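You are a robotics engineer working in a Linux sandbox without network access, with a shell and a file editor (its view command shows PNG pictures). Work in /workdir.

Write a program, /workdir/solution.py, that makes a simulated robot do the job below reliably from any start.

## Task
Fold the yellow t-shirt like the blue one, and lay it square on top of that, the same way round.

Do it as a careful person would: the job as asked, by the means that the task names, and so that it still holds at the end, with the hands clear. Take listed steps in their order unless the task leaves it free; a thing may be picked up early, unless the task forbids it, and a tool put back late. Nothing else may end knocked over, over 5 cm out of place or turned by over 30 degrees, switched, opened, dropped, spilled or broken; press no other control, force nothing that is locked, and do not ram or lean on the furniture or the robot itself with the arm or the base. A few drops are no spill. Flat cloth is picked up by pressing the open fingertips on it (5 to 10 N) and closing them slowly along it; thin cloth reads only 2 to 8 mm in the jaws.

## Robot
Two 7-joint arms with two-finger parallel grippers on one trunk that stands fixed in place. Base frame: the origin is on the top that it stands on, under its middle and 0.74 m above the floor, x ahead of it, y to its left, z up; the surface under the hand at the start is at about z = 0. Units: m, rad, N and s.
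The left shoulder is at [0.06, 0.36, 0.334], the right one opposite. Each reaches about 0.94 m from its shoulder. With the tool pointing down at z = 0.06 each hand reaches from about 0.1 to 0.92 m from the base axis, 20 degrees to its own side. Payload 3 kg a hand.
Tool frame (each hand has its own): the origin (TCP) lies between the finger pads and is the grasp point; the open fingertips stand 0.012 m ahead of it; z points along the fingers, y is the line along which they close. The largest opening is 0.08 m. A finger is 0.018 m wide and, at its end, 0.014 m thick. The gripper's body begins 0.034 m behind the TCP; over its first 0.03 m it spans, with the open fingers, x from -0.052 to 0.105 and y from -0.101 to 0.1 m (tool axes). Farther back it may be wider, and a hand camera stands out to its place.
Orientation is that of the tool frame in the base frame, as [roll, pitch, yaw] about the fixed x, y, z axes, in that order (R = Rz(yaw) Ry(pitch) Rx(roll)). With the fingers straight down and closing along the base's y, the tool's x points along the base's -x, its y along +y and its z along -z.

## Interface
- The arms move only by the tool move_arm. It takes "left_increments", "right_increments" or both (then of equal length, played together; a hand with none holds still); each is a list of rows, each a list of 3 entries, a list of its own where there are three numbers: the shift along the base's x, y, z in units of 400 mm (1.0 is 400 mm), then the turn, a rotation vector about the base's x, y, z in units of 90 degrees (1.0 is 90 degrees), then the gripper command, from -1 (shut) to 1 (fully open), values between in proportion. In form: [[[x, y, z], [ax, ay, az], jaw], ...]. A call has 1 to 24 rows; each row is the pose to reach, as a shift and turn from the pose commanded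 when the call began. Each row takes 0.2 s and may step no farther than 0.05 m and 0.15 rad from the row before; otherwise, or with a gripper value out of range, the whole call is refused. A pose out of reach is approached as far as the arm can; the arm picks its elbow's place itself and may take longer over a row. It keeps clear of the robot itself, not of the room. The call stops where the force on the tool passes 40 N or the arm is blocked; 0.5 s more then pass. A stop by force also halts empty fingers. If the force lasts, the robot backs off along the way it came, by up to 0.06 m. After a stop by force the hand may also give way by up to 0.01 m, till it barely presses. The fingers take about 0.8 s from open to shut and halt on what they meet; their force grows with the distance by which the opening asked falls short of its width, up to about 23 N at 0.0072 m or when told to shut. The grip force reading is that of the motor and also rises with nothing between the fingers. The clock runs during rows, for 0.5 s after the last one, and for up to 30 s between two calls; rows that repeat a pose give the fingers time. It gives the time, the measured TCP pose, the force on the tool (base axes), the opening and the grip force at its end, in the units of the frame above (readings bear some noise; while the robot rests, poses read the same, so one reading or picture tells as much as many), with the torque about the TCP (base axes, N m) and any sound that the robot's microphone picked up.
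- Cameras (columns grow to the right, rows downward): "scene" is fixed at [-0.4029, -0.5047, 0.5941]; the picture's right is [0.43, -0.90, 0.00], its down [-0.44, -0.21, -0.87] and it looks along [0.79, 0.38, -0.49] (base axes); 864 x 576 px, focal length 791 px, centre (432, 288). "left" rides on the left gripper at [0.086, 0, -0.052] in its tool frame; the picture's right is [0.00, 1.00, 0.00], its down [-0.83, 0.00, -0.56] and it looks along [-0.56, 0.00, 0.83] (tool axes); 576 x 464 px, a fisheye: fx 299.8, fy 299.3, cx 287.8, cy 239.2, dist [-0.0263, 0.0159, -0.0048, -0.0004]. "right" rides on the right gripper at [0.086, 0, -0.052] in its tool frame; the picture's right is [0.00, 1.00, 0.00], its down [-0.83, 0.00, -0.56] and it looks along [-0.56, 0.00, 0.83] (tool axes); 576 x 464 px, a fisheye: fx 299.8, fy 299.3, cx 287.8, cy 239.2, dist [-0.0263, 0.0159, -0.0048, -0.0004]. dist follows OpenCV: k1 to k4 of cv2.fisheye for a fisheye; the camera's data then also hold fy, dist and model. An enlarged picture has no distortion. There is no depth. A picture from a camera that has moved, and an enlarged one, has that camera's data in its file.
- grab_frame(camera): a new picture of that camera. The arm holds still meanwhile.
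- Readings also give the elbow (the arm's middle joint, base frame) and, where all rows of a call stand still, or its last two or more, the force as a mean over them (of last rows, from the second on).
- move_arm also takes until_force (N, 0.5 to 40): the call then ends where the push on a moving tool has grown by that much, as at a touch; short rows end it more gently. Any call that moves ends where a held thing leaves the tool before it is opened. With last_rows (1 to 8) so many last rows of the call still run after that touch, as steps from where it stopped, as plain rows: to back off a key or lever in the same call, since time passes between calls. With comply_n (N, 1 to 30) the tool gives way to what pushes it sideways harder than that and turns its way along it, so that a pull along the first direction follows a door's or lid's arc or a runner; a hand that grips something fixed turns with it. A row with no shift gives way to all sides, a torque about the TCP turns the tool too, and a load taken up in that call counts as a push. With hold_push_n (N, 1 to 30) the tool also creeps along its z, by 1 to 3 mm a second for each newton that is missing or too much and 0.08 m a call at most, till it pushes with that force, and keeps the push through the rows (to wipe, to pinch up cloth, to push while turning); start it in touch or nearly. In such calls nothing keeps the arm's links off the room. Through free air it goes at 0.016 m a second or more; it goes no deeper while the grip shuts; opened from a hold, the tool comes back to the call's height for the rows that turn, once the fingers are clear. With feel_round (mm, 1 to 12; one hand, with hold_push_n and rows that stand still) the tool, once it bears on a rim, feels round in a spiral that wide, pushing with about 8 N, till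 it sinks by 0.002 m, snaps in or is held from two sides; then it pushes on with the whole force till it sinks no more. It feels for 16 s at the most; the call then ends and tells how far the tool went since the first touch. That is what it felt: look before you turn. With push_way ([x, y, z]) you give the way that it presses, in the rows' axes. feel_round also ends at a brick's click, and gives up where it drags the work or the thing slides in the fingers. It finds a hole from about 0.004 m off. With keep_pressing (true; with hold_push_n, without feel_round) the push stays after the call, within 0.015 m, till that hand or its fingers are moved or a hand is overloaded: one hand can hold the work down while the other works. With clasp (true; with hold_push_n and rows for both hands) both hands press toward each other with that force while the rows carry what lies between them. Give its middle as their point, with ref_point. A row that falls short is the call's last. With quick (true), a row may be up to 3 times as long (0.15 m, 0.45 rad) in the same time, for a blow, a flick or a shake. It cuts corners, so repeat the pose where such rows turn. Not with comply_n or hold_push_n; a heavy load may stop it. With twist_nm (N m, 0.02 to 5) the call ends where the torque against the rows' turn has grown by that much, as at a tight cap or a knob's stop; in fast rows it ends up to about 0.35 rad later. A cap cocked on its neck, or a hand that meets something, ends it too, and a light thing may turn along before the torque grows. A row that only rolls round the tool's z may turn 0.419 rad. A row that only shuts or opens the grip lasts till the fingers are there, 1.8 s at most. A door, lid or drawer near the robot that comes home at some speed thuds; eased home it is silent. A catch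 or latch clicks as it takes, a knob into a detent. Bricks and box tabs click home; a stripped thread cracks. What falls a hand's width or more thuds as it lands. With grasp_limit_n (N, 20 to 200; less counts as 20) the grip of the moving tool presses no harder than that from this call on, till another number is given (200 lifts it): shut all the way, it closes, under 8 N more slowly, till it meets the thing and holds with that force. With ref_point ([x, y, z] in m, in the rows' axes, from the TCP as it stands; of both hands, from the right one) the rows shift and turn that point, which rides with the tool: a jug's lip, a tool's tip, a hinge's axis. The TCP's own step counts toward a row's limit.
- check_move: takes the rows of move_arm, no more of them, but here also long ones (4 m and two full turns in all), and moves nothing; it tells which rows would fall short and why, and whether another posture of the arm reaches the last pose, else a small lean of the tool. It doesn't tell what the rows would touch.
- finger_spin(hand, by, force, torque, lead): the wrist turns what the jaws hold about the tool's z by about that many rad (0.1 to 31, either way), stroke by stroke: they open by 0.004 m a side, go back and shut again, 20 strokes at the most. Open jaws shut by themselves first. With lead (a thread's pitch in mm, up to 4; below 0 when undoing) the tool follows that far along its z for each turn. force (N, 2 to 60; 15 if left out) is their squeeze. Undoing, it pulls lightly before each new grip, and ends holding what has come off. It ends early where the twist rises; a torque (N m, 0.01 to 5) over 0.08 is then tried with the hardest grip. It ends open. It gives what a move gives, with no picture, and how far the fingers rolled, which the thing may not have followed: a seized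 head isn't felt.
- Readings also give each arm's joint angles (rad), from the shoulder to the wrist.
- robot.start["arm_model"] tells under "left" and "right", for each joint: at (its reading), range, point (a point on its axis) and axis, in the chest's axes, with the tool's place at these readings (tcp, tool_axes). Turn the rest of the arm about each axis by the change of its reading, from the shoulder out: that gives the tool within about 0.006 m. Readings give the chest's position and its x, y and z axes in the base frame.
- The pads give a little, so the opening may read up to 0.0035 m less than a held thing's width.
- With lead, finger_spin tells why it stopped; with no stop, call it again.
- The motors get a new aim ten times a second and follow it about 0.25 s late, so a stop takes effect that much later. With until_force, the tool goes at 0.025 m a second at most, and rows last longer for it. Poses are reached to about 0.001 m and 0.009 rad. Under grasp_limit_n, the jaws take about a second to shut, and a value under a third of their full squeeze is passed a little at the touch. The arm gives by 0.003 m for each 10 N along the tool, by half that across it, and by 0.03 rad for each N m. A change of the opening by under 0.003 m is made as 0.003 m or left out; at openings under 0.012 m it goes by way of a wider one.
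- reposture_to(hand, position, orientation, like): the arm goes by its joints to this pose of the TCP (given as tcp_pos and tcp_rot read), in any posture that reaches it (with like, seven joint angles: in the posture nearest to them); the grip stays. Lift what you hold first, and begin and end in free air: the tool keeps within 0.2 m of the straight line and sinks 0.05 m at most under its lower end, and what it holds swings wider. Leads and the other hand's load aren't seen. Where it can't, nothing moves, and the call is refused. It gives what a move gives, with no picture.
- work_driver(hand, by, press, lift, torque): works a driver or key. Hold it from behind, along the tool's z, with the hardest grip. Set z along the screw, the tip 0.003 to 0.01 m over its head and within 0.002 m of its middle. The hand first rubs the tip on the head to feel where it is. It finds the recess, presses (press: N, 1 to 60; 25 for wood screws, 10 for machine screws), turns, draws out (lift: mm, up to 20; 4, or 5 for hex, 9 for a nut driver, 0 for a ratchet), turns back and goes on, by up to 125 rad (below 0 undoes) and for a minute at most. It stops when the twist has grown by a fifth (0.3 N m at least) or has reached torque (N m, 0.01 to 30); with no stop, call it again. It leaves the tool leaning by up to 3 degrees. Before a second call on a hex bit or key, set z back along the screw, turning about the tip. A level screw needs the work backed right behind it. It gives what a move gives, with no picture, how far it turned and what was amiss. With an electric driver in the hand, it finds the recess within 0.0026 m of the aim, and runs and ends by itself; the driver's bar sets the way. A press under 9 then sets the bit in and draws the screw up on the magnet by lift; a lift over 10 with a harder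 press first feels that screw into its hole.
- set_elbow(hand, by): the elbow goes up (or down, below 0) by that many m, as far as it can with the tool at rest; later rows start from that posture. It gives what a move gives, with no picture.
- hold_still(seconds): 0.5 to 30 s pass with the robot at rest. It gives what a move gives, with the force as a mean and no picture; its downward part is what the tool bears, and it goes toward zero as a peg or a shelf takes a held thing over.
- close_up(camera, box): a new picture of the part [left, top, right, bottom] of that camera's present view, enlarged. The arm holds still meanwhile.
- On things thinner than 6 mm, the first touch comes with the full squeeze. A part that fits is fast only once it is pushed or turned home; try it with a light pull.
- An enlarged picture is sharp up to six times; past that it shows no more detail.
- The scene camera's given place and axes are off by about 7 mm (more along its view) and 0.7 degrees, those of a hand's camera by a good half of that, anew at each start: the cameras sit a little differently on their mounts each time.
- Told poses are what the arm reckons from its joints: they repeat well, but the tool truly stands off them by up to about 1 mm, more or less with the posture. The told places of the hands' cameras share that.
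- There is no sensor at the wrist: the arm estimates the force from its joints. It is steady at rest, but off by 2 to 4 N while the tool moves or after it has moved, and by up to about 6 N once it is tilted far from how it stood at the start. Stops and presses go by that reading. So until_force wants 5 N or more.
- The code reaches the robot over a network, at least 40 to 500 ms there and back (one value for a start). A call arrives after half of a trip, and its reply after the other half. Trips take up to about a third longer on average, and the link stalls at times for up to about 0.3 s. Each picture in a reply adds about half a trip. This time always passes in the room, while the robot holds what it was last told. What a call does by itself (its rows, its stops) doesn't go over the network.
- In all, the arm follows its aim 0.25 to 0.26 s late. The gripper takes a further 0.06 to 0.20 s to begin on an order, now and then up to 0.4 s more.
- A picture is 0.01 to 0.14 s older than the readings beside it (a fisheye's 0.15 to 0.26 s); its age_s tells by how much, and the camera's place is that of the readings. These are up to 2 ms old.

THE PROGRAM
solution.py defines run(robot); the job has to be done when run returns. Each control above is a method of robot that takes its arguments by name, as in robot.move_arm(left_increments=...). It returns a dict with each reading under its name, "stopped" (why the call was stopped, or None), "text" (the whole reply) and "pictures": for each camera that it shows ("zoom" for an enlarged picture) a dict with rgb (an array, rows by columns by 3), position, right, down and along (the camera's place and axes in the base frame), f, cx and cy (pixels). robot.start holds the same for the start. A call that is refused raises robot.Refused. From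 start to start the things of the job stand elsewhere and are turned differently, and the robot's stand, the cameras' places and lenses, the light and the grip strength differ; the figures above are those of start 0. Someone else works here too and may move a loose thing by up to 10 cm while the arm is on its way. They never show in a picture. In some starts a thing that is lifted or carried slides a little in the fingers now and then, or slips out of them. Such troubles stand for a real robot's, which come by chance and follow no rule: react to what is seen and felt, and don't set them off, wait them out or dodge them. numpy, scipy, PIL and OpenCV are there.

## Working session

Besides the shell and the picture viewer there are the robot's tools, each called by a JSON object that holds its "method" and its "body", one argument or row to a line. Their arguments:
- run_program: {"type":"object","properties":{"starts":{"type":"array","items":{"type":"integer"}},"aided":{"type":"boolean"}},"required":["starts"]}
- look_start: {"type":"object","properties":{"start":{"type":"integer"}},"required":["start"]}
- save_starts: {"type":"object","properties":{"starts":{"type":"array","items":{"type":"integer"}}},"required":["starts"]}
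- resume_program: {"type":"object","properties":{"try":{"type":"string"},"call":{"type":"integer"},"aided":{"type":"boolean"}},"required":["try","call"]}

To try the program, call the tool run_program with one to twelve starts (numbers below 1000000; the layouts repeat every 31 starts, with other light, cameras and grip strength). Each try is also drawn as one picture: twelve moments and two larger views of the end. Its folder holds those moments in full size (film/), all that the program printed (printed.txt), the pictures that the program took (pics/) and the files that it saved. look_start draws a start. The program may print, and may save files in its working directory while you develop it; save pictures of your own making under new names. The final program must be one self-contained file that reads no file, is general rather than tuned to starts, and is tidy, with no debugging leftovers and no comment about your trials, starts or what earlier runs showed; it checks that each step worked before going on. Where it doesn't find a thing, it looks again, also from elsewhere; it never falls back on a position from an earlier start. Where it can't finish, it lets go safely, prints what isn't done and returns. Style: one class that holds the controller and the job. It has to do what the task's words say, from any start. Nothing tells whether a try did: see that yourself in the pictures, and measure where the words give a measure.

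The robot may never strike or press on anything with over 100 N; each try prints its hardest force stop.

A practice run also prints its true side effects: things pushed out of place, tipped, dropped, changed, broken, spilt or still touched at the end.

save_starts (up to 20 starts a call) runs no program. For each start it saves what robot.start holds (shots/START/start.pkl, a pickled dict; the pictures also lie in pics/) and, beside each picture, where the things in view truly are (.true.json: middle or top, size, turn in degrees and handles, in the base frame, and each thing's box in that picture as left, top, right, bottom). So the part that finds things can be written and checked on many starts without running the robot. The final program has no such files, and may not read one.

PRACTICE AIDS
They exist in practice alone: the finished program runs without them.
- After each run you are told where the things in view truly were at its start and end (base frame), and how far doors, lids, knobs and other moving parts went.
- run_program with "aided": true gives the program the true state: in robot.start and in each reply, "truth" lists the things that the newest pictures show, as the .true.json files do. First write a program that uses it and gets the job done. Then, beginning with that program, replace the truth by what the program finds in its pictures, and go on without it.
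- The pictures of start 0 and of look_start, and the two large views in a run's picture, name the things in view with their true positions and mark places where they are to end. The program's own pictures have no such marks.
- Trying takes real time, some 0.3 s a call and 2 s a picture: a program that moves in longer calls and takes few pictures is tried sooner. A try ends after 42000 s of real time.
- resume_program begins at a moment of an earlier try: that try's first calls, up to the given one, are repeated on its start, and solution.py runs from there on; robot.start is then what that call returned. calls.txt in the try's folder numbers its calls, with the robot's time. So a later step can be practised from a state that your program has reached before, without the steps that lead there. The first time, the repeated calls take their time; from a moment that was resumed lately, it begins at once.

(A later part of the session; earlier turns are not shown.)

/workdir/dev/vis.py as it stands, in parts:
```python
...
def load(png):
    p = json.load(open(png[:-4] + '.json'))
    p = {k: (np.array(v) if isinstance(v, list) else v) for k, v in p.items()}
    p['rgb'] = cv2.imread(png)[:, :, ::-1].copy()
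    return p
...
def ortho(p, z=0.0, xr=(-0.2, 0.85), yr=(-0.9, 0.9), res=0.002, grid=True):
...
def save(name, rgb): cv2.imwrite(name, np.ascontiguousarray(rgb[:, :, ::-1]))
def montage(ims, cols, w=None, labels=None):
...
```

```bash
cd /workdir; ls; ls src dev tmp; ls runs | tail -20
```

```text
dev
pics
runs
shots
solution.py
src
start0
tmp
dev:
base.py
e1.py
e2.py
e3.py
e4.py
e5.py
kin.py
m.py
mock.py
vis.py

src:
00_head.py
10_arm.py

tmp:
a.png
b.png
core.py
rights0.png
rights1.png
scenes0.png
scenes1.png
t1.py
006_start20
006_start21
007_start22
007_start23
007_start24
007_start25
007_start26
007_start27
007_start28
007_start29
007_start30
008_start7
009_start16
009_start17
009_start18
009_start30
009_start5
009_start9
010_start16
010_start17
```

```bash
cd /workdir; cat src/00_head.py src/10_arm.py
```

```text
"""Shake out a crumpled t-shirt, fold it like the blue one and lay it on that pile."""
from itertools import product

import cv2
import numpy as np
from scipy import ndimage
from scipy.spatial.transform import Rotation

HANDS = ("left", "right")
SIDE = {"left": 1.0, "right": -1.0}
OTHER = {"left": "right", "right": "left"}

# The right arm with all joints at zero, from its shoulder; the left one is its mirror image.
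SHOULDER = np.array([0.06, -0.36, 0.334])
JOINT_POINTS = np.array([[0, 0, 0], [0, 0, 0], [0, 0, 0.316], [0.0825, 0, 0.316], [0, 0, 0.7], [0, 0, 0.7],
                         [-0.088, 0, 0.907]])
JOINT_LOW = np.array([-2.7, -1.6, -2.7, 0.75, -2.7, -0.4, -3.5])
JOINT_HIGH = np.array([2.7, 1.6, 2.7, 2.93, 2.7, 3.0, 1.95])
# Balls that cover an arm: the joint that carries each, its offset from that joint's point, its radius.
BALLS = np.array([
    [0, 0, 0, -0.27, 0.09], [0, 0, 0, -0.13, 0.065], [0, 0, 0.065, 0, 0.065], [0, 0, -0.065, 0, 0.065],
    [1, 0, 0, 0.11, 0.075], [1, 0, 0, 0.21, 0.062], [2, 0.0825, 0.06, 0, 0.062], [2, 0.0825, -0.06, 0, 0.062],
    [3, -0.0825, 0, 0.09, 0.062], [4, 0, 0, -0.2, 0.068], [4, 0, 0, -0.1, 0.085], [4, 0, 0.075, -0.01, 0.052],
    [4, 0, -0.075, -0.01, 0.052], [5, 0, 0, 0, 0.055], [5, -0.088, 0, -0.015, 0.055], [6, 0, 0, -0.135, 0.06],
    [6, 0, 0.068, -0.067, 0.04], [6, 0, -0.068, -0.067, 0.04], [6, -0.012, 0, -0.06, 0.042],
    [6, 0.086, 0, -0.056, 0.027], [6, 0, 0, -0.012, 0.024]])
TRUNK_BALLS, WRIST_BALLS, HAND_BALLS = slice(0, 5), slice(11, None), slice(16, 20)
MAST = np.array([-0.04, 0.0])
TIP = 0.012
FINGERS_DOWN = np.diag([-1.0, 1.0, -1.0])

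# How dearly a hand's yaw, tilt and roll may depart from those asked.
LOOSE, HOLDING, PINCHING, AIMING = (0.1, 0.4, 0.4), (1.5, 1.0, 1.0), (2.0, 2.0, 60.0), (2.0, 10.0, 10.0)


def unit(v):
    v = np.asarray(v, float)
    return v / (np.linalg.norm(v) + 1e-12)


def heading(v):
    return float(np.arctan2(v[1], v[0]))


def along(angle):
    return np.array([np.cos(angle), np.sin(angle)])


def wrap(angle):
    return (angle + np.pi) % (2 * np.pi) - np.pi


def tool_axes(angles):
    """The tool's axes for yaw, tilt (about the closing line) and roll; all zero is fingers down, camera behind."""
    angles = np.asarray(angles, float)
    turns = Rotation.from_euler("ZYX", angles.reshape(-1, 3)).as_matrix()
    return (turns @ FINGERS_DOWN).reshape(angles.shape + (3,))


class Trouble(Exception):
    """A step did not go as meant; the job goes on from a fresh look."""


class ShirtFolder:
    """The controller of both arms and the job. A pose is x, y, z, yaw, tilt, roll and the jaws' opening."""

    def __init__(self, robot):
        self.robot = robot
        self.state = robot.start
        self.pose = {}
        self.opening = {h: 0.08 for h in HANDS}
        self.walls = np.array([-0.22, 0.66, -0.56, 0.56])
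        self.read(robot.start)

    def trace(self, *words, **things):
        pass

    # ------------------------------------------------------------------ moving

    def read(self, reply):
        """Take over a reply's readings, with each yaw counted as the wrist has wound it."""
        self.state = reply
        for h in HANDS:
            place, joints = np.array(reply[h + "_tcp_pos"], float), reply[h + "_joint angles"]
            axes = Rotation.from_euler("xyz", reply[h + "_tcp_rot"]).as_matrix()
            angles = Rotation.from_matrix(axes @ FINGERS_DOWN).as_euler("ZYX")
            wound = heading(place[:2] - self.shoulder(h)) + SIDE[h] * joints[6]
            angles[0] = wound + wrap(angles[0] - wound)
            self.pose[h] = np.r_[place, angles, self.opening[h]]
        return reply

    @staticmethod
    def shoulder(hand):
        return SHOULDER[:2] * [1, -SIDE[hand]]

    def send(self, rows, **options):
        """One call of move_arm through the poses rows[hand]."""
        for h, poses in rows.items():
            shifts = (poses[:, :3] - self.pose[h][:3]) / 0.4
            turns = Rotation.from_matrix(tool_axes(poses[:, 3:6]) @ tool_axes(self.pose[h][3:6]).T).as_rotvec()
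            jaws = np.clip(poses[:, 6] / 0.04 - 1, -1, 1)
            options[h + "_increments"] = [[s.tolist(), (t / (np.pi / 2)).tolist(), float(j)]
                                          for s, t, j in zip(shifts, turns, jaws)]
            self.opening[h] = float(poses[-1, 6])
        return self.read(self.robot.move_arm(**options))

    def follow(self, route, step=0.045):
        """Move through the poses route[hand], both hands in step; step is the way per row, for each leg."""
        chains = {h: np.vstack([self.pose[h], poses]) for h, poses in route.items()}
        legs = np.abs(np.diff(np.stack(list(chains.values())), axis=1))
        counts = np.maximum(np.linalg.norm(legs[..., :3], axis=2) / step, legs[..., 3:6].sum(2) / 0.14).max(0)
        rows = {h: self.spread(chain, np.ceil(counts + 1e-6).astype(int)) for h, chain in chains.items()}
        total = len(next(iter(rows.values())))
        for part in np.array_split(np.arange(total), -(-total // 24)):
            reply = self.send({h: poses[part] for h, poses in rows.items()})
            if reply["stopped"]:
                raise Trouble(reply["stopped"])
            if any(np.linalg.norm(self.pose[h][:3] - rows[h][part[-1], :3]) > 0.02 for h in rows):
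                raise Trouble("a hand fell short of its way")

    @staticmethod
    def spread(chain, counts):
        """The poses along a chain (second last axis) with counts[i] steps on leg i."""
        legs = np.repeat(np.arange(len(counts)), counts)
        share = np.concatenate([np.arange(1, n + 1) / n for n in counts])[:, None]
        return chain[..., legs, :] * (1 - share) + chain[..., legs + 1, :] * share

    # ---------------------------------------------------------------- planning

    @staticmethod
    def links(joints):
        """Each joint's point and axes for a batch of right-arm postures; the last point is the TCP."""
        x, y, z = (np.tile(axis, (len(joints), 1)) for axis in np.eye(3))
        point, points, frames = np.tile(SHOULDER, (len(joints), 1)), [], []
        for i, (dx, _, dz) in enumerate(np.diff(JOINT_POINTS, axis=0, prepend=0)):
            point = point + dx * x + dz * z
            c, s = np.cos(joints[:, i:i + 1]), np.sin(joints[:, i:i + 1])
            if i % 2:
                x, z = c * x - s * z, s * x + c * z
            else:
                x, y = c * x + s * y, c * y - s * x
            points.append(point)
            frames.append(np.stack([x, y, z], 2))
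        return np.stack(points, 1), np.stack(frames, 1)

    def foresee(self, hand, poses):
        """The joints, the balls and the tool's lag as the arm follows each of a batch of ways by least motion."""
        flip = -SIDE[hand]
        places, axes = poses[..., :3] * [1, flip, 1], tool_axes(poses[..., 3:6] * [flip, 1, flip])
        joints = np.tile(self.state[hand + "_joint angles"], (len(poses), 1))
        points, frames = self.links(joints)
        carrier, way = BALLS[:, 0].astype(int), []
        for i in range(poses.shape[1]):
            hinges = frames[:, np.arange(7), :, [2, 1, 2, 1, 2, 1, 2]].swapaxes(0, 1)
            slope = np.concatenate([np.cross(hinges, points[:, 6:] - points), hinges], 2)
            turn = axes[:, i] @ frames[:, 6].swapaxes(1, 2)
            twist = (turn - turn.swapaxes(1, 2))[:, [2, 0, 1], [1, 2, 0]] / 2
            miss = np.concatenate([places[:, i] - points[:, 6], twist], 1)[..., None]
            joints = joints + (slope @ np.linalg.solve(slope.swapaxes(1, 2) @ slope + 2e-4 * np.eye(6), miss))[..., 0]
            points, frames = self.links(joints)
            balls = points[:, carrier] + (frames[:, carrier] * BALLS[:, None, 1:4]).sum(3)
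            way.append((joints, balls * [1, flip, 1], np.linalg.norm(places[:, i] - points[:, 6], axis=1)))
        return [np.stack(part, 1) for part in zip(*way)]

    def faults(self, ways):
        """How far, in metres, each step of a batch of ways comes within the margins of each kind of danger."""
        def gaps(a, b, radii_a, radii_b):
            squares = (a * a).sum(3)[..., None] + (b * b).sum(3)[..., None, :] - 2 * a @ b.swapaxes(2, 3)
            return (np.sqrt(np.abs(squares)) - radii_b).min(3) - radii_a

        radii, found, bodies = BALLS[:, 4], [], []
        for h in HANDS:
            if h not in ways:
                bodies.append(self.foresee(h, self.pose[h][None, None])[1])
                continue
            joints, balls, lag = self.foresee(h, ways[h])
            x, y, z = np.moveaxis(balls, 3, 0)
            room = np.minimum.reduce([x - self.walls[0], self.walls[1] - x, y - self.walls[2], self.walls[3] - y])
            found += [0.15 * np.maximum(JOINT_LOW - joints, joints - JOINT_HIGH), lag[..., None] - 0.006,
                      (radii - room)[..., 4:], radii + 0.055 - np.hypot(x - MAST[0], y - MAST[1]),
                      radii + 0.075 - np.linalg.norm(balls - [0, 0, 0.06], axis=3),
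                      (radii + 0.008 - z)[..., HAND_BALLS],
                      0.025 - gaps(balls[:, :, WRIST_BALLS], balls[:, :, TRUNK_BALLS], radii[WRIST_BALLS],
                                   radii[TRUNK_BALLS])]
            bodies.append(balls)
        found.append(0.02 - gaps(*bodies, radii, radii))
        return np.stack([np.linalg.norm(np.maximum(f, 0), axis=2) for f in found], 2)

    def ease(self, route, stiffness, rounds):
        """Turn the hands of a route as little as keeps the arms clear; gives route, cost and worst fault."""
        hands = list(route)
        chains = np.stack([np.vstack([self.pose[h], route[h]]) for h in hands])
        legs = np.abs(np.diff(chains, axis=1))
        lengths = np.linalg.norm(legs[..., :3], axis=2)
        counts = np.ceil(np.maximum(lengths / 0.05, legs[..., 3:6].sum(2) / 0.25).max(0) + 1e-6).astype(int)
        weights = np.array([stiffness[h] for h in hands], float)
        steady = 0.08 / (lengths[:, 1:, None] + 0.02)

        def errors(turns):
            tried = np.repeat(chains[None], len(turns), 0)
            tried[:, :, 1:, 3:6] += turns
            faults = self.faults({h: self.spread(tried[:, i], counts) for i, h in enumerate(hands)})
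            parts = (turns * weights, np.diff(turns, axis=2) * steady, 80 * faults)
            return np.concatenate([p.reshape(len(turns), -1) for p in parts], 1), faults.max((1, 2)), tried

        turns = np.zeros(weights.shape)
        nudges = 0.02 * np.eye(turns.size).reshape((-1,) + turns.shape)
        error, worst, tried = (part[0] for part in errors(turns[None]))
        for _ in range(rounds):
            if worst < 0.001 and not turns.any():
                break
            slope = (errors(turns + nudges)[0] - error) / 0.02
            moves = np.array([np.linalg.solve(slope @ slope.T + damping * np.eye(turns.size), -slope @ error)
                              for damping in (0.01, 0.3, 2, 10, 60, 400)])
            options = turns + np.clip(moves, -0.5, 0.5).reshape((-1,) + turns.shape)
            found = errors(options)
            best = np.argmin((found[0] ** 2).sum(1))
            gain = error @ error - found[0][best] @ found[0][best]
            if gain > 0:
                turns, (error, worst, tried) = options[best], (part[best] for part in found)
            if gain < 0.02 * (error @ error):
                break
        return {h: tried[i, 1:] for i, h in enumerate(hands)}, error @ error + 0.004 * counts.sum(), worst

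    def plan(self, route, stiffness, either_way=()):
        """The best clear form of a route; the hands in either_way may also be turned by half turns."""
        route = {h: np.array(poses, float) for h, poses in route.items()}
        choices = []
        for h, poses in route.items():
            period = np.pi if h in either_way else 2 * np.pi
            arm = np.arctan2(*(poses[:, :2] - self.shoulder(h)).T[::-1])
            middle = np.mean(arm - poses[:, 3]) - 0.78 * SIDE[h]
            turns = sorted(period * np.arange(-4, 5), key=lambda turn: abs(turn - middle))
            choices.append(turns[:2] if h in either_way else [0.0])
        variants = [{h: poses + turn * np.eye(7)[3] for (h, poses), turn in zip(route.items(), choice)}
                    for choice in product(*choices)]
        if len(variants) > 2:
            variants = sorted(variants, key=lambda variant: self.ease(variant, stiffness, 2)[1])[:2]
        best, cost, worst = min((self.ease(variant, stiffness, 10) for variant in variants), key=lambda r: r[1])
        self.trace("plan", cost=cost, worst=worst)
        if worst > 0.02:
            raise Trouble("no clear way for the arms")
        return best
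```

```bash
cd /workdir; cat dev/base.py dev/vis.py dev/m.py dev/mock.py; cat tmp/t1.py
```

```text
import time, pickle
import numpy as np
import cv2
from scipy.spatial.transform import Rotation as Rot, Slerp

HANDS = ("left", "right")
DOWN = Rot.from_euler("xyz", [np.pi, 0, np.pi])


def tool(yaw=0.0, tilt=0.0, roll=0.0):
    """yaw about z; tilt>0 swings the fingers toward the camera's side"""
    return Rot.from_euler("z", yaw) * Rot.from_euler("y", tilt) * Rot.from_euler("x", roll) * DOWN


class Base:
    def __init__(self, robot):
        self.robot = robot
        self.state = robot.start
        self.pos = {h: np.array(robot.start[h + "_tcp_pos"], float) for h in HANDS}
        self.rot = {h: Rot.from_euler("xyz", robot.start[h + "_tcp_rot"]) for h in HANDS}
        self.jaw = {h: 1.0 if robot.start[h + "_width"] > 0.02 else -1.0 for h in HANDS}
        self.n = 0
        self.t0 = time.time()

    def note(self, r):
        self.state = r
        return r

    def sync(self):
        for h in HANDS:
            self.pos[h] = np.array(self.state[h + "_tcp_pos"], float)
            self.rot[h] = Rot.from_euler("xyz", self.state[h + "_tcp_rot"])

    def play(self, paths, **kw):
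        n = max(len(p) for p in paths.values())
        paths = {h: list(p) + [p[-1]] * (n - len(p)) for h, p in paths.items()}
        for a in range(0, n, 24):
            args = {}
            for h, p in paths.items():
                rows = []
                for pos, rot, jaw in p[a:a + 24]:
                    rows.append([((np.asarray(pos) - self.pos[h]) / 0.4).tolist(),
                                 ((rot * self.rot[h].inv()).as_rotvec() / (np.pi / 2)).tolist(), float(jaw)])
                args[h + "_increments"] = rows
            r = self.note(self.robot.move_arm(**args, **kw))
            for h, p in paths.items():
                self.pos[h], self.rot[h], self.jaw[h] = p[min(a + 23, n - 1)]
                self.pos[h] = np.array(self.pos[h], float)
            if r["stopped"] or "hold_push_n" in kw:
                self.sync()
            if r["stopped"]:
                self.log("stopped:", r["stopped"][:110])
                break
        return r

    def go(self, step=0.045, turn=0.14, **kw):
        goals = {h: kw.pop(h) for h in HANDS if h in kw}
        paths = {h: [] for h in goals}
        goals = {h: g if isinstance(g, list) else [g] for h, g in goals.items()}
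        cur = {h: (self.pos[h], self.rot[h], self.jaw[h]) for h in goals}
        for i in range(max(len(g) for g in goals.values())):
            nxt = {}
            n = 1
            for h, g in goals.items():
                p, r, j = (list(g[min(i, len(g) - 1)]) + [None, None])[:3]
                p = cur[h][0] if p is None else np.array(p, float)
                r = cur[h][1] if r is None else r
                j = cur[h][2] if j is None else j
                nxt[h] = (p, r, j)
                n = max(n, int(np.ceil(np.linalg.norm(p - cur[h][0]) / step)), int(np.ceil((r * cur[h][1].inv()).magnitude() / turn)))
            for h in goals:
                w = (nxt[h][1] * cur[h][1].inv()).as_rotvec()
                for k in range(1, n + 1):
                    paths[h].append((cur[h][0] + (nxt[h][0] - cur[h][0]) * k / n, Rot.from_rotvec(w * k / n) * cur[h][1], nxt[h][2]))
            cur = nxt
        return self.play(paths, **kw)

    def show(self, tag=""):
        s = self.state
        print(f"[{tag}] t={s['time']} real={time.time()-self.t0:.0f}", *(f"\n   {h}: {s[h+'_tcp_pos']} F{s[h+'_ft_force']} w={s[h+'_width']} g={s[h+'_grip_force']} q={s[h+'_joint angles']}" for h in HANDS))
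        for t in s.get("truth", []):
            if "yellow" in t["name"]:
                print("   ", t)

    def snap(self, cam, tag, box=None):
        r = self.robot.grab_frame(camera=cam) if box is None else self.robot.close_up(camera=cam, box=box)
        p = r["pictures"][cam if box is None else "zoom"]
        pickle.dump(p, open(f"{tag}.pkl", "wb"))
        if "truth" in r:
            print(tag, [t for t in r["truth"] if "yellow" in t["name"]])
        return p

    def log(self, *a):
        with open("log.txt", "a") as f:
            print(f"{self.state['time']:6.1f} {time.time()-self.t0:5.0f}", *a, file=f)

    def rep(self, tag):
        s = self.state
        self.log(f"[{tag}]", *(f"{h[0]}:{np.round(s[h+'_tcp_pos'],3).tolist()} F{s[h+'_ft_force']} w={s[h+'_width']} g={s[h+'_grip_force']} q={np.round(s[h+'_joint angles'],2).tolist()}" for h in HANDS))

    def look(self, cam, tag):
        r = self.robot.grab_frame(camera=cam)
        for t in r.get("truth", []):
            if "yellow" in t["name"]:
                self.tee = t
                self.log(f"<{tag}>", t['own_corners'], 'neck', t['neck'], 'open', t['lies_open'], 'top', t['top_z'])
        return r["pictures"][cam]

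    def pinch(self, h, xy, rot, width=0.05, rows=8, force=6, z0=0.035):
        j = width / 0.04 - 1
        self.go(**{h: [([xy[0], xy[1], 0.12], rot, j), ([xy[0], xy[1], z0], rot, j)]})
        self.go(**{h: ([xy[0], xy[1], 0.0], rot, j)}, until_force=force, step=0.01)
        self.rep('touch')
        p = self.pos[h].copy()
        self.play({h: [(p + [0, 0, 0.0002 * (k % 2)], self.rot[h], j + (-1 - j) * min(1, (k + 1) / rows)) for k in range(rows + 1)]})
        self.rep('shut')
import cv2, json, pickle, glob, os, sys
import numpy as np
def load(png):
    p = json.load(open(png[:-4] + '.json'))
    p = {k: (np.array(v) if isinstance(v, list) else v) for k, v in p.items()}
    p['rgb'] = cv2.imread(png)[:, :, ::-1].copy()
    return p
def project(p, P):
    d = np.asarray(P, float) - p['position']
    x, y, z = d @ p['right'], d @ p['down'], d @ p['along']
    if p.get('model') == 'fisheye':
        r = np.hypot(x, y) + 1e-12
        th = np.arctan2(r, z); k = p['dist']
        td = th * (1 + k[0] * th**2 + k[1] * th**4 + k[2] * th**6 + k[3] * th**8)
        u, v = p['f'] * td * x / r + p['cx'], p['fy'] * td * y / r + p['cy']
        bad = th > 1.2
    else:
        u, v = p['f'] * x / z + p['cx'], p['f'] * y / z + p['cy']; bad = z <= 0
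    return np.where(bad, -1e4, u), np.where(bad, -1e4, v)
def ortho(p, z=0.0, xr=(-0.2, 0.85), yr=(-0.9, 0.9), res=0.002, grid=True):
    xs = np.arange(xr[1], xr[0], -res); ys = np.arange(yr[1], yr[0], -res)
    X, Y = np.meshgrid(xs, ys, indexing='ij')
    u, v = project(p, np.stack([X, Y, np.full_like(X, z)], -1))
    im = cv2.remap(p['rgb'], (u - .5).astype(np.float32), (v - .5).astype(np.float32), cv2.INTER_LINEAR)
    if grid:
        for x in np.arange(np.ceil(xr[0] * 10) / 10, xr[1], 0.1):
            for y in np.arange(np.ceil(yr[0] * 10) / 10, yr[1], 0.1):
                cv2.circle(im, (int(round((yr[1] - y) / res)), int(round((xr[1] - x) / res))), 1, (255, 255, 255), -1)
            cv2.putText(im, f'{x:.1f}', (2, int((xr[1] - x) / res) + 4), 0, 0.4, (0, 255, 255), 1)
        for y in np.arange(np.ceil(yr[0] * 10) / 10, yr[1], 0.1):
            cv2.putText(im, f'{y:.1f}', (int((yr[1] - y) / res) - 12, 12), 0, 0.4, (0, 255, 255), 1)
    return im
def save(name, rgb): cv2.imwrite(name, np.ascontiguousarray(rgb[:, :, ::-1]))
def montage(ims, cols, w=None, labels=None):
    out = []
    H = None
    for i, im in enumerate(ims):
        if isinstance(im, str):
            lab = os.path.basename(im)[:-4]; im = cv2.imread(im)[:, :, ::-1]
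        else: lab = ''
        if labels: lab = labels[i]
        if w: im = cv2.resize(im, (w, int(im.shape[0] * w / im.shape[1])), interpolation=cv2.INTER_AREA)
        im = np.ascontiguousarray(im)
        cv2.putText(im, lab, (4, im.shape[0] - 6), 0, 0.5, (255, 0, 255), 1, cv2.LINE_AA)
        out.append(im)
    H = max(i.shape[0] for i in out); W = max(i.shape[1] for i in out)
    out = [np.pad(i, ((0, H - i.shape[0]), (0, W - i.shape[1]), (0, 0))) for i in out]
    while len(out) % cols: out.append(np.zeros_like(out[0]))
    return np.vstack([np.hstack(out[i:i + cols]) for i in range(0, len(out), cols)])
import sys; sys.path.insert(0,'/workdir/dev')
from vis import *
# usage: m.py out cols width patterns...
out, cols, w = sys.argv[1], int(sys.argv[2]), int(sys.argv[3])
fs = [f for p in sys.argv[4:] for f in sorted(glob.glob(p)) if '/000_' not in f]
save(out, montage(fs, cols, w, [f.split('/')[1].split('_')[1][5:] + ' ' + os.path.basename(f)[:-4] for f in fs]))
"""offline stand-in for the robot: kinematics only"""
import sys, pickle; sys.path.insert(0,'/workdir/dev')
import numpy as np, kin
from scipy.spatial.transform import Rotation as Rot
class Mock:
    class Refused(Exception): pass
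    def __init__(s, start):
        s.start = pickle.load(open(f'/workdir/shots/{start}/start.pkl','rb'))
        s.q = {h: np.array(s.start[h+'_joint angles'])[None] for h in ('left','right')}; s.t = 0; s.hist=[]
    def reply(s):
        r = dict(stopped=None, time=s.t)
        for h, sd in (('left',1),('right',-1)):
            _,_,t,R = kin.fk(s.q[h], sd)
            r[h+'_tcp_pos']=t[0].tolist(); r[h+'_tcp_rot']=Rot.from_matrix(R[0]).as_euler('xyz').tolist(); r[h+'_joint angles']=s.q[h][0].tolist()
            r[h+'_width']=0.004; r[h+'_ft_force']=[0,0,0]; r[h+'_grip_force']=20
        return r
    def move_arm(s, **kw):
        for h, sd in (('left',1),('right',-1)):
            rows = kw.get(h+'_increments')
            if not rows: continue
            _,_,t,R = kin.fk(s.q[h], sd); last=(np.zeros(3),Rot.identity())
            for sh, tu, j in rows:
                sh=np.array(sh)*.4; tu=Rot.from_rotvec(np.array(tu)*np.pi/2)
                assert np.linalg.norm(sh-last[0])<=(.15 if kw.get('quick') else .05) and (tu*last[1].inv()).magnitude()<=(.45 if kw.get('quick') else .15), 'step'
                last=(sh,tu)
                p=t[0]+sh
                if kw.get('until_force'): p[2]=max(p[2],0.014)
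                s.q[h]=kin.ik(s.q[h],sd,p,tu.as_matrix()@R[0])
            n=len(rows)
        s.t += .2*n+.7
        return s.reply()
    def reposture_to(s, hand, position, orientation, like):
        s.q[hand]=kin.ik(np.array(like,float), 1 if hand=='left' else -1, np.array(position), Rot.from_euler('xyz',orientation).as_matrix(), it=20); s.t+=2
        return s.reply()
    def hold_still(s, seconds): s.t+=seconds; return s.reply()
import sys,time; sys.path[:0]=['/workdir/dev','/workdir/tmp']
from core import *; from mock import Mock
np.set_printoptions(precision=2,suppress=True,linewidth=200)
class D(ShirtFolder):
    def trace(s,*a,**k): print(*a,k)
def test(name,tr,st,either=HANDS,walls=(-.22,.9,-.75,.6)):
    m=Mock(16); b=D(m); b.walls=np.array(walls)
    for h in HANDS: b.read(m.reposture_to(h,[0.38,0.36*SIDE[h],0.45],Rotation.from_matrix(tool_axes([0,0.4,0])).as_euler('xyz'),[0,-.4,0,2.2,0,1.8,0]))
    t=time.time(); print('==',name)
    try: r=b.plan(tr,{h:st for h in tr},either)
    except Trouble as e: print(e); return
    print(round(time.time()-t,2),'s')
    for i in range(len(st)):
        b.follow({h:r[h][i:i+1] for h in r}); print(*[x for h in r for x in (r[h][i,:6],np.array(b.state[h+'_joint angles'])[[1,3]])])
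def P(pts,yaw): return [[*p,yaw,0,0,0.05] for p in pts]
if __name__=='__main__':
    Y=np.pi/2
    xs=[(.42,.12),(.42,.012),(.42,.2),(.54,.36),(.39,.18),(.24,.02),(.26,.12)]
    st=[LOOSE,PINCHING,HOLDING,HOLDING,HOLDING,HOLDING,LOOSE]
    for y in (-.1,-.21): test('side lay',{'left':P([(x,y,z) for x,z in xs],Y),'right':P([(x,y-.41,z) for x,z in xs],Y)},st)
    for inner in HANDS:
      for yaw in (0,Y,.8,-.8):
        ys=[(-.1,.12),(-.1,.012),(-.15,.12),(-.3,.19),(-.43,.13),(-.5,.04),(-.5,.14)]
        test(f'half inner={inner} yaw={yaw}',{h:P([(.28 if h==inner else .43,y,z) for y,z in ys],yaw) for h in HANDS},st)
```

```bash
cd /workdir; ls runs/009_start5 runs/009_start5/pics runs/005_start*/pics | head -80; cat dev/e4.py; cat runs/009_start5/log.txt | cut -c1-260 | head -60; cat shots/0/pics/000_scene.true.json | head -c 2500
```

```text
runs/005_start0/pics:
000_left.json
000_left.png
000_right.json
000_right.png
000_scene.json
000_scene.png
002_left.json
002_left.png
003_right.json
003_right.png

runs/005_start1/pics:
000_left.json
000_left.png
000_right.json
000_right.png
000_scene.json
000_scene.png
002_left.json
002_left.png
003_right.json
003_right.png

runs/005_start10/pics:
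000_left.json
000_left.png
000_right.json
000_right.png
000_scene.json
000_scene.png
002_left.json
002_left.png
003_right.json
003_right.png

runs/005_start11/pics:
000_left.json
000_left.png
000_right.json
000_right.png
000_scene.json
000_scene.png
002_left.json
002_left.png
003_right.json
003_right.png

runs/005_start2/pics:
000_left.json
000_left.png
000_right.json
000_right.png
000_scene.json
000_scene.png
002_left.json
002_left.png
003_right.json
003_right.png

runs/005_start3/pics:
000_left.json
000_left.png
000_right.json
000_right.png
000_scene.json
000_scene.png
002_left.json
002_left.png
003_right.json
003_right.png

runs/005_start4/pics:
000_left.json
000_left.png
000_right.json
000_right.png
000_scene.json
000_scene.png
002_left.json

def run(robot):
    import os
    S = int(os.getcwd().split('start')[-1])
    b = Base(robot)
    T = {t['name']: t for t in robot.start['truth']}
    t = T['yellow t-shirt']
    c = np.array(t['centre'])[:2]
    tip = np.array(t['own_corners'][3])[:2]
    u = (tip - c) / np.linalg.norm(tip - c)
    p = {16: tip - 0.012 * u, 17: c, 30: tip - 0.04 * u, 9: c - 0.06 * u, 18: c + 0.06 * np.array([u[1], -u[0]]), 5: c - 0.06 * np.array([u[1], -u[0]])}[S]
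    b.go(left=([0.4, 0.1, 0.3], tool(0, 0)), right=([0.42, -0.5, 0.36], tool(0.6, 0)))
    b.pinch('left', p, tool(-0.8), z0=0.04 if S == 16 else 0.07)
    b.go(left=[([p[0], p[1], 0.3], None), ([0.36, 0.0, 0.74], tool(-0.8, -0.2))], right=([0.40, -0.42, 0.36], tool(1.5, -0.9)))
    b.rep('up')
    b.look('right', 'hang'); b.look('scene', 'hang')
    cs = np.array(b.tee['own_corners'])
    k = int(np.argmin(cs[:, 2]))
    low = cs[k, 2]
    b.log('lowest', k, low, 'length', 0.74 - low)
    z = 0.74 - low
    b.go(left=[([0.36, -0.08, z + 0.02], None), ([0.36, 0.0, z - 0.04], None), ([0.36, 0.14, z - 0.14], None)], right=([0.40, -0.25, 0.25], tool(1.5, 0)), step=0.03)
    b.look('right', 'laid'); b.look('scene', 'laid')
    q = np.array(b.tee['own_corners'])[k, :2]
    u = np.array([0.36, 0.14]) - q; u /= np.linalg.norm(u)
    b.pinch('right', q + 0.015 * u, tool(1.5))
    b.look('right', 'pinched')
    d = z - 0.04
    b.go(left=([0.42, d / 2, 0.5], None), right=[([q[0], q[1], 0.1], None), ([0.42, -d / 2, 0.5], None)])
    b.rep('stretched')
    b.look('scene', 'diag'); b.look('right', 'diag')
    b.go(left=([0.42, d / 2, 0.5], None, 1))
    b.go(right=([0.36, -0.1, 0.74], tool(1.5, -0.2)), left=([0.40, 0.42, 0.36], tool(-1.5, -0.9)))
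    b.look('left', 'hang2'); b.look('scene', 'hang2')
    b.rep('end')
   6.8    41 stopped: stopped in row 6 (left hand): the force on the tool changed by as much as was asked; the commanded pose now li
   6.8    41 [touch] l:[0.343, -0.028, 0.028] F[1.1, 1.4, 0.0] w=0.0499 g=0.0 q=[0.69, 0.46, 0.2, 2.42, -0.32, 0.28, 0.38] r:[0.42, -0.5, 0.36] F[-0.2, -0.7, -2.0] w=0.08 g=0.1 q=[-0.08, -0.54, -0.26, 2.51, -0.14, 1.16, -0.85]
  16.4   189 [shut] l:[0.342, -0.028, 0.027] F[-1.5, 1.6, 4.2] w=0.0066 g=7.9 q=[0.69, 0.46, 0.2, 2.42, -0.32, 0.28, 0.37] r:[0.42, -0.5, 0.36] F[-0.4, -0.6, -2.0] w=0.08 g=0.1 q=[-0.08, -0.54, -0.26, 2.51, -0.14, 1.16, -0.85]
  20.9   239 [up] l:[0.359, 0.0, 0.74] F[1.2, 1.2, -0.2] w=0.0049 g=21.0 q=[0.51, -0.09, 0.33, 1.11, 0.02, 1.92, 0.05] r:[0.4, -0.42, 0.36] F[-0.2, -1.1, 0.9] w=0.08 g=0.2 q=[0.38, -0.69, -0.86, 2.57, 0.38, 1.31, -1.93]
  20.9   241 <hang> [[0.374, 0.019, 0.694], [0.374, 0.027, 0.616], [0.364, 0.074, 0.569], [0.432, -0.046, 0.388]] neck [0.323, 0.021, 0.478] open 0.13 top 0.746
  20.9   242 <hang> [[0.374, 0.019, 0.694], [0.374, 0.026, 0.616], [0.365, 0.072, 0.568], [0.43, -0.046, 0.387]] neck [0.321, 0.02, 0.477] open 0.13 top 0.746
  20.9   242 lowest 3 0.387 length 0.353
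  26.2   294 <laid> [[0.372, 0.158, 0.164], [0.367, 0.155, 0.086], [0.349, 0.197, 0.043], [0.444, -0.071, 0.007]] neck [0.314, 0.051, 0.002] open 0.27 top 0.217
  26.2   295 <laid> [[0.372, 0.158, 0.164], [0.367, 0.162, 0.084], [0.349, 0.197, 0.043], [0.444, -0.071, 0.007]] neck [0.314, 0.051, 0.002] open 0.27 top 0.217
  30.5   326 stopped: stopped in row 4 (right hand): the force on the tool changed by as much as was asked; the commanded pose now l
  30.5   326 [touch] l:[0.359, 0.14, 0.212] F[0.3, 1.6, 0.4] w=0.0049 g=20.9 q=[0.53, -0.42, 0.13, 2.91, 0.17, 0.46, -0.3] r:[0.439, -0.057, 0.014] F[0.4, 1.2, 4.0] w=0.0499 g=0.1 q=[0.57, 0.5, 0.08, 2.4, -0.15, 0.25, -0.72]
  36.0   375 [shut] l:[0.359, 0.14, 0.212] F[0.4, 1.6, 0.3] w=0.0049 g=21.2 q=[0.53, -0.42, 0.13, 2.91, 0.17, 0.46, -0.3] r:[0.438, -0.057, 0.015] F[0.0, -2.0, 0.6] w=0.0038 g=21.3 q=[0.57, 0.5, 0.08, 2.4, -0.15, 0.25, -0.71]
  36.0   376 <pinched> [[0.372, 0.158, 0.165], [0.368, 0.16, 0.086], [0.349, 0.197, 0.043], [0.439, -0.068, 0.003]] neck [0.314, 0.053, 0.002] open 0.26 top 0.218
  40.2   423 [stretched] l:[0.42, 0.156, 0.5] F[-1.1, 0.3, 0.7] w=0.0043 g=20.5 q=[0.45, -0.57, 0.03, 2.24, 0.08, 1.28, -0.34] r:[0.419, -0.157, 0.5] F[0.1, -2.3, -1.4] w=0.0038 g=20.7 q=[0.41, -0.46, 0.08, 2.1, 0.04, 1.49, -1.02]
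  40.2   424 <diag> [[0.452, 0.148, 0.351], [0.457, 0.187, 0.369], [0.386, 0.195, 0.304], [0.419, -0.169, 0.488]] neck [0.39, -0.023, 0.303] open 0.2 top 0.509
  40.2   426 <diag> [[0.453, 0.148, 0.351], [0.457, 0.185, 0.37], [0.387, 0.192, 0.304], [0.419, -0.169, 0.488]] neck [0.391, -0.023, 0.303] open 0.2 top 0.509
  44.0   454 <hang2> [[0.344, -0.107, 0.407], [0.371, -0.095, 0.244], [0.325, -0.123, 0.284], [0.359, -0.11, 0.726]] neck [0.378, -0.134, 0.509] open 0.12 top 0.747
  44.0   455 <hang2> [[0.34, -0.101, 0.406], [0.362, -0.079, 0.244], [0.322, -0.115, 0.284], [0.359, -0.11, 0.726]] neck [0.374, -0.131, 0.508] open 0.12 top 0.746
  44.0   455 [end] l:[0.4, 0.42, 0.359] F[1.1, -0.9, -2.1] w=0.0796 g=0.1 q=[0.62, -0.93, -1.06, 2.58, 0.14, 1.25, -1.71] r:[0.359, -0.1, 0.74] F[0.7, -1.9, -0.6] w=0.0038 g=20.6 q=[0.46, -0.27, 0.12, 1.29, 0.21, 1.99, -0.84]
{"time_s": 0.0, "things": [{"name": "yellow t-shirt", "centre": [0.261, -0.151, 0.022], "corners": [[0.161, -0.201, 0.015], [0.293, -0.241, 0.016], [0.353, -0.089, 0.011], [0.173, -0.057, 0.005]], "top_z": 0.065, "own_corners": [[0.22, -0.189, 0.003], [0.263, -0.144, 0.002], [0.311, -0.2, 0.001], [0.184, -0.055, 0.002]], "lies_open": 0.22, "neck": [0.294, -0.104, 0.002], "box": [285, 348, 458, 477]}, {"name": "folded blue t-shirt", "centre": [0.232, -0.598, 0.031], "size": [0.189, 0.229, 0.021], "yaw": -87.0, "tilt": 0, "foot_top_z": [0.021, 0.042], "box": [703, 447, 864, 576]}, {"name": "folded white t-shirt", "centre": [0.244, -0.592, 0.01], "size": [0.189, 0.229, 0.021], "yaw": -89.0, "tilt": 0, "foot_top_z": [-0.002, 0.022], "box": [689, 458, 710, 576]}]}
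```

View /workdir/start0/pics/000_scene.png

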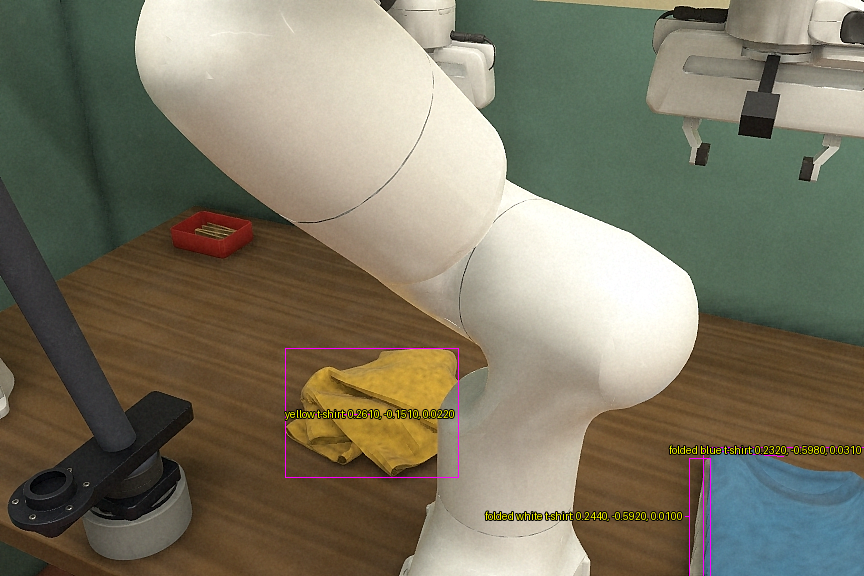

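```bash
cd /workdir; ls runs/009_start5/pics runs/009_start16/pics; python dev/m.py tmp/a.png 4 430 'runs/009_start5/pics/*.png' 'runs/009_start16/pics/*_scene.png'; python - <<'E'
import sys; sys.path.insert(0,'dev')
from vis import *
ims=[]
for s,r in ((0,5),(29,7),(8,5),(6,5),(16,6),(25,7)):
    d=f'runs/00{r}_start{s}/pics/'
    if not os.path.exists(d): d=glob.glob(f'runs/00[567]_start{s}/pics/')[0]
    a=ortho(load(d+'002_left.png'),0,(-0.1,0.7),(-0.9,0.8),0.0025); b=ortho(load(d+'003_right.png'),0,(-0.1,0.7),(-0.9,0.8),0.0025)
    n=int(0.8/0.0025); a[:,n:]=b[:,n:]; ims.append(a)
save('tmp/b.png',montage(ims,2,labels=['0','29','8','6','16','25']))
E
```

```text
runs/009_start16/pics:
000_left.json
000_left.png
000_right.json
000_right.png
000_scene.json
000_scene.png
008_right.json
008_right.png
009_scene.json
009_scene.png
012_right.json
012_right.png
013_scene.json
013_scene.png
018_right.json
018_right.png
020_scene.json
020_scene.png
021_right.json
021_right.png
024_left.json
024_left.png
025_scene.json
025_scene.png

runs/009_start5/pics:
000_left.json
000_left.png
000_right.json
000_right.png
000_scene.json
000_scene.png
008_right.json
008_right.png
009_scene.json
009_scene.png
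012_right.json
012_right.png
013_scene.json
013_scene.png
018_right.json
018_right.png
020_scene.json
020_scene.png
021_right.json
021_right.png
024_left.json
024_left.png
025_scene.json
025_scene.png
```

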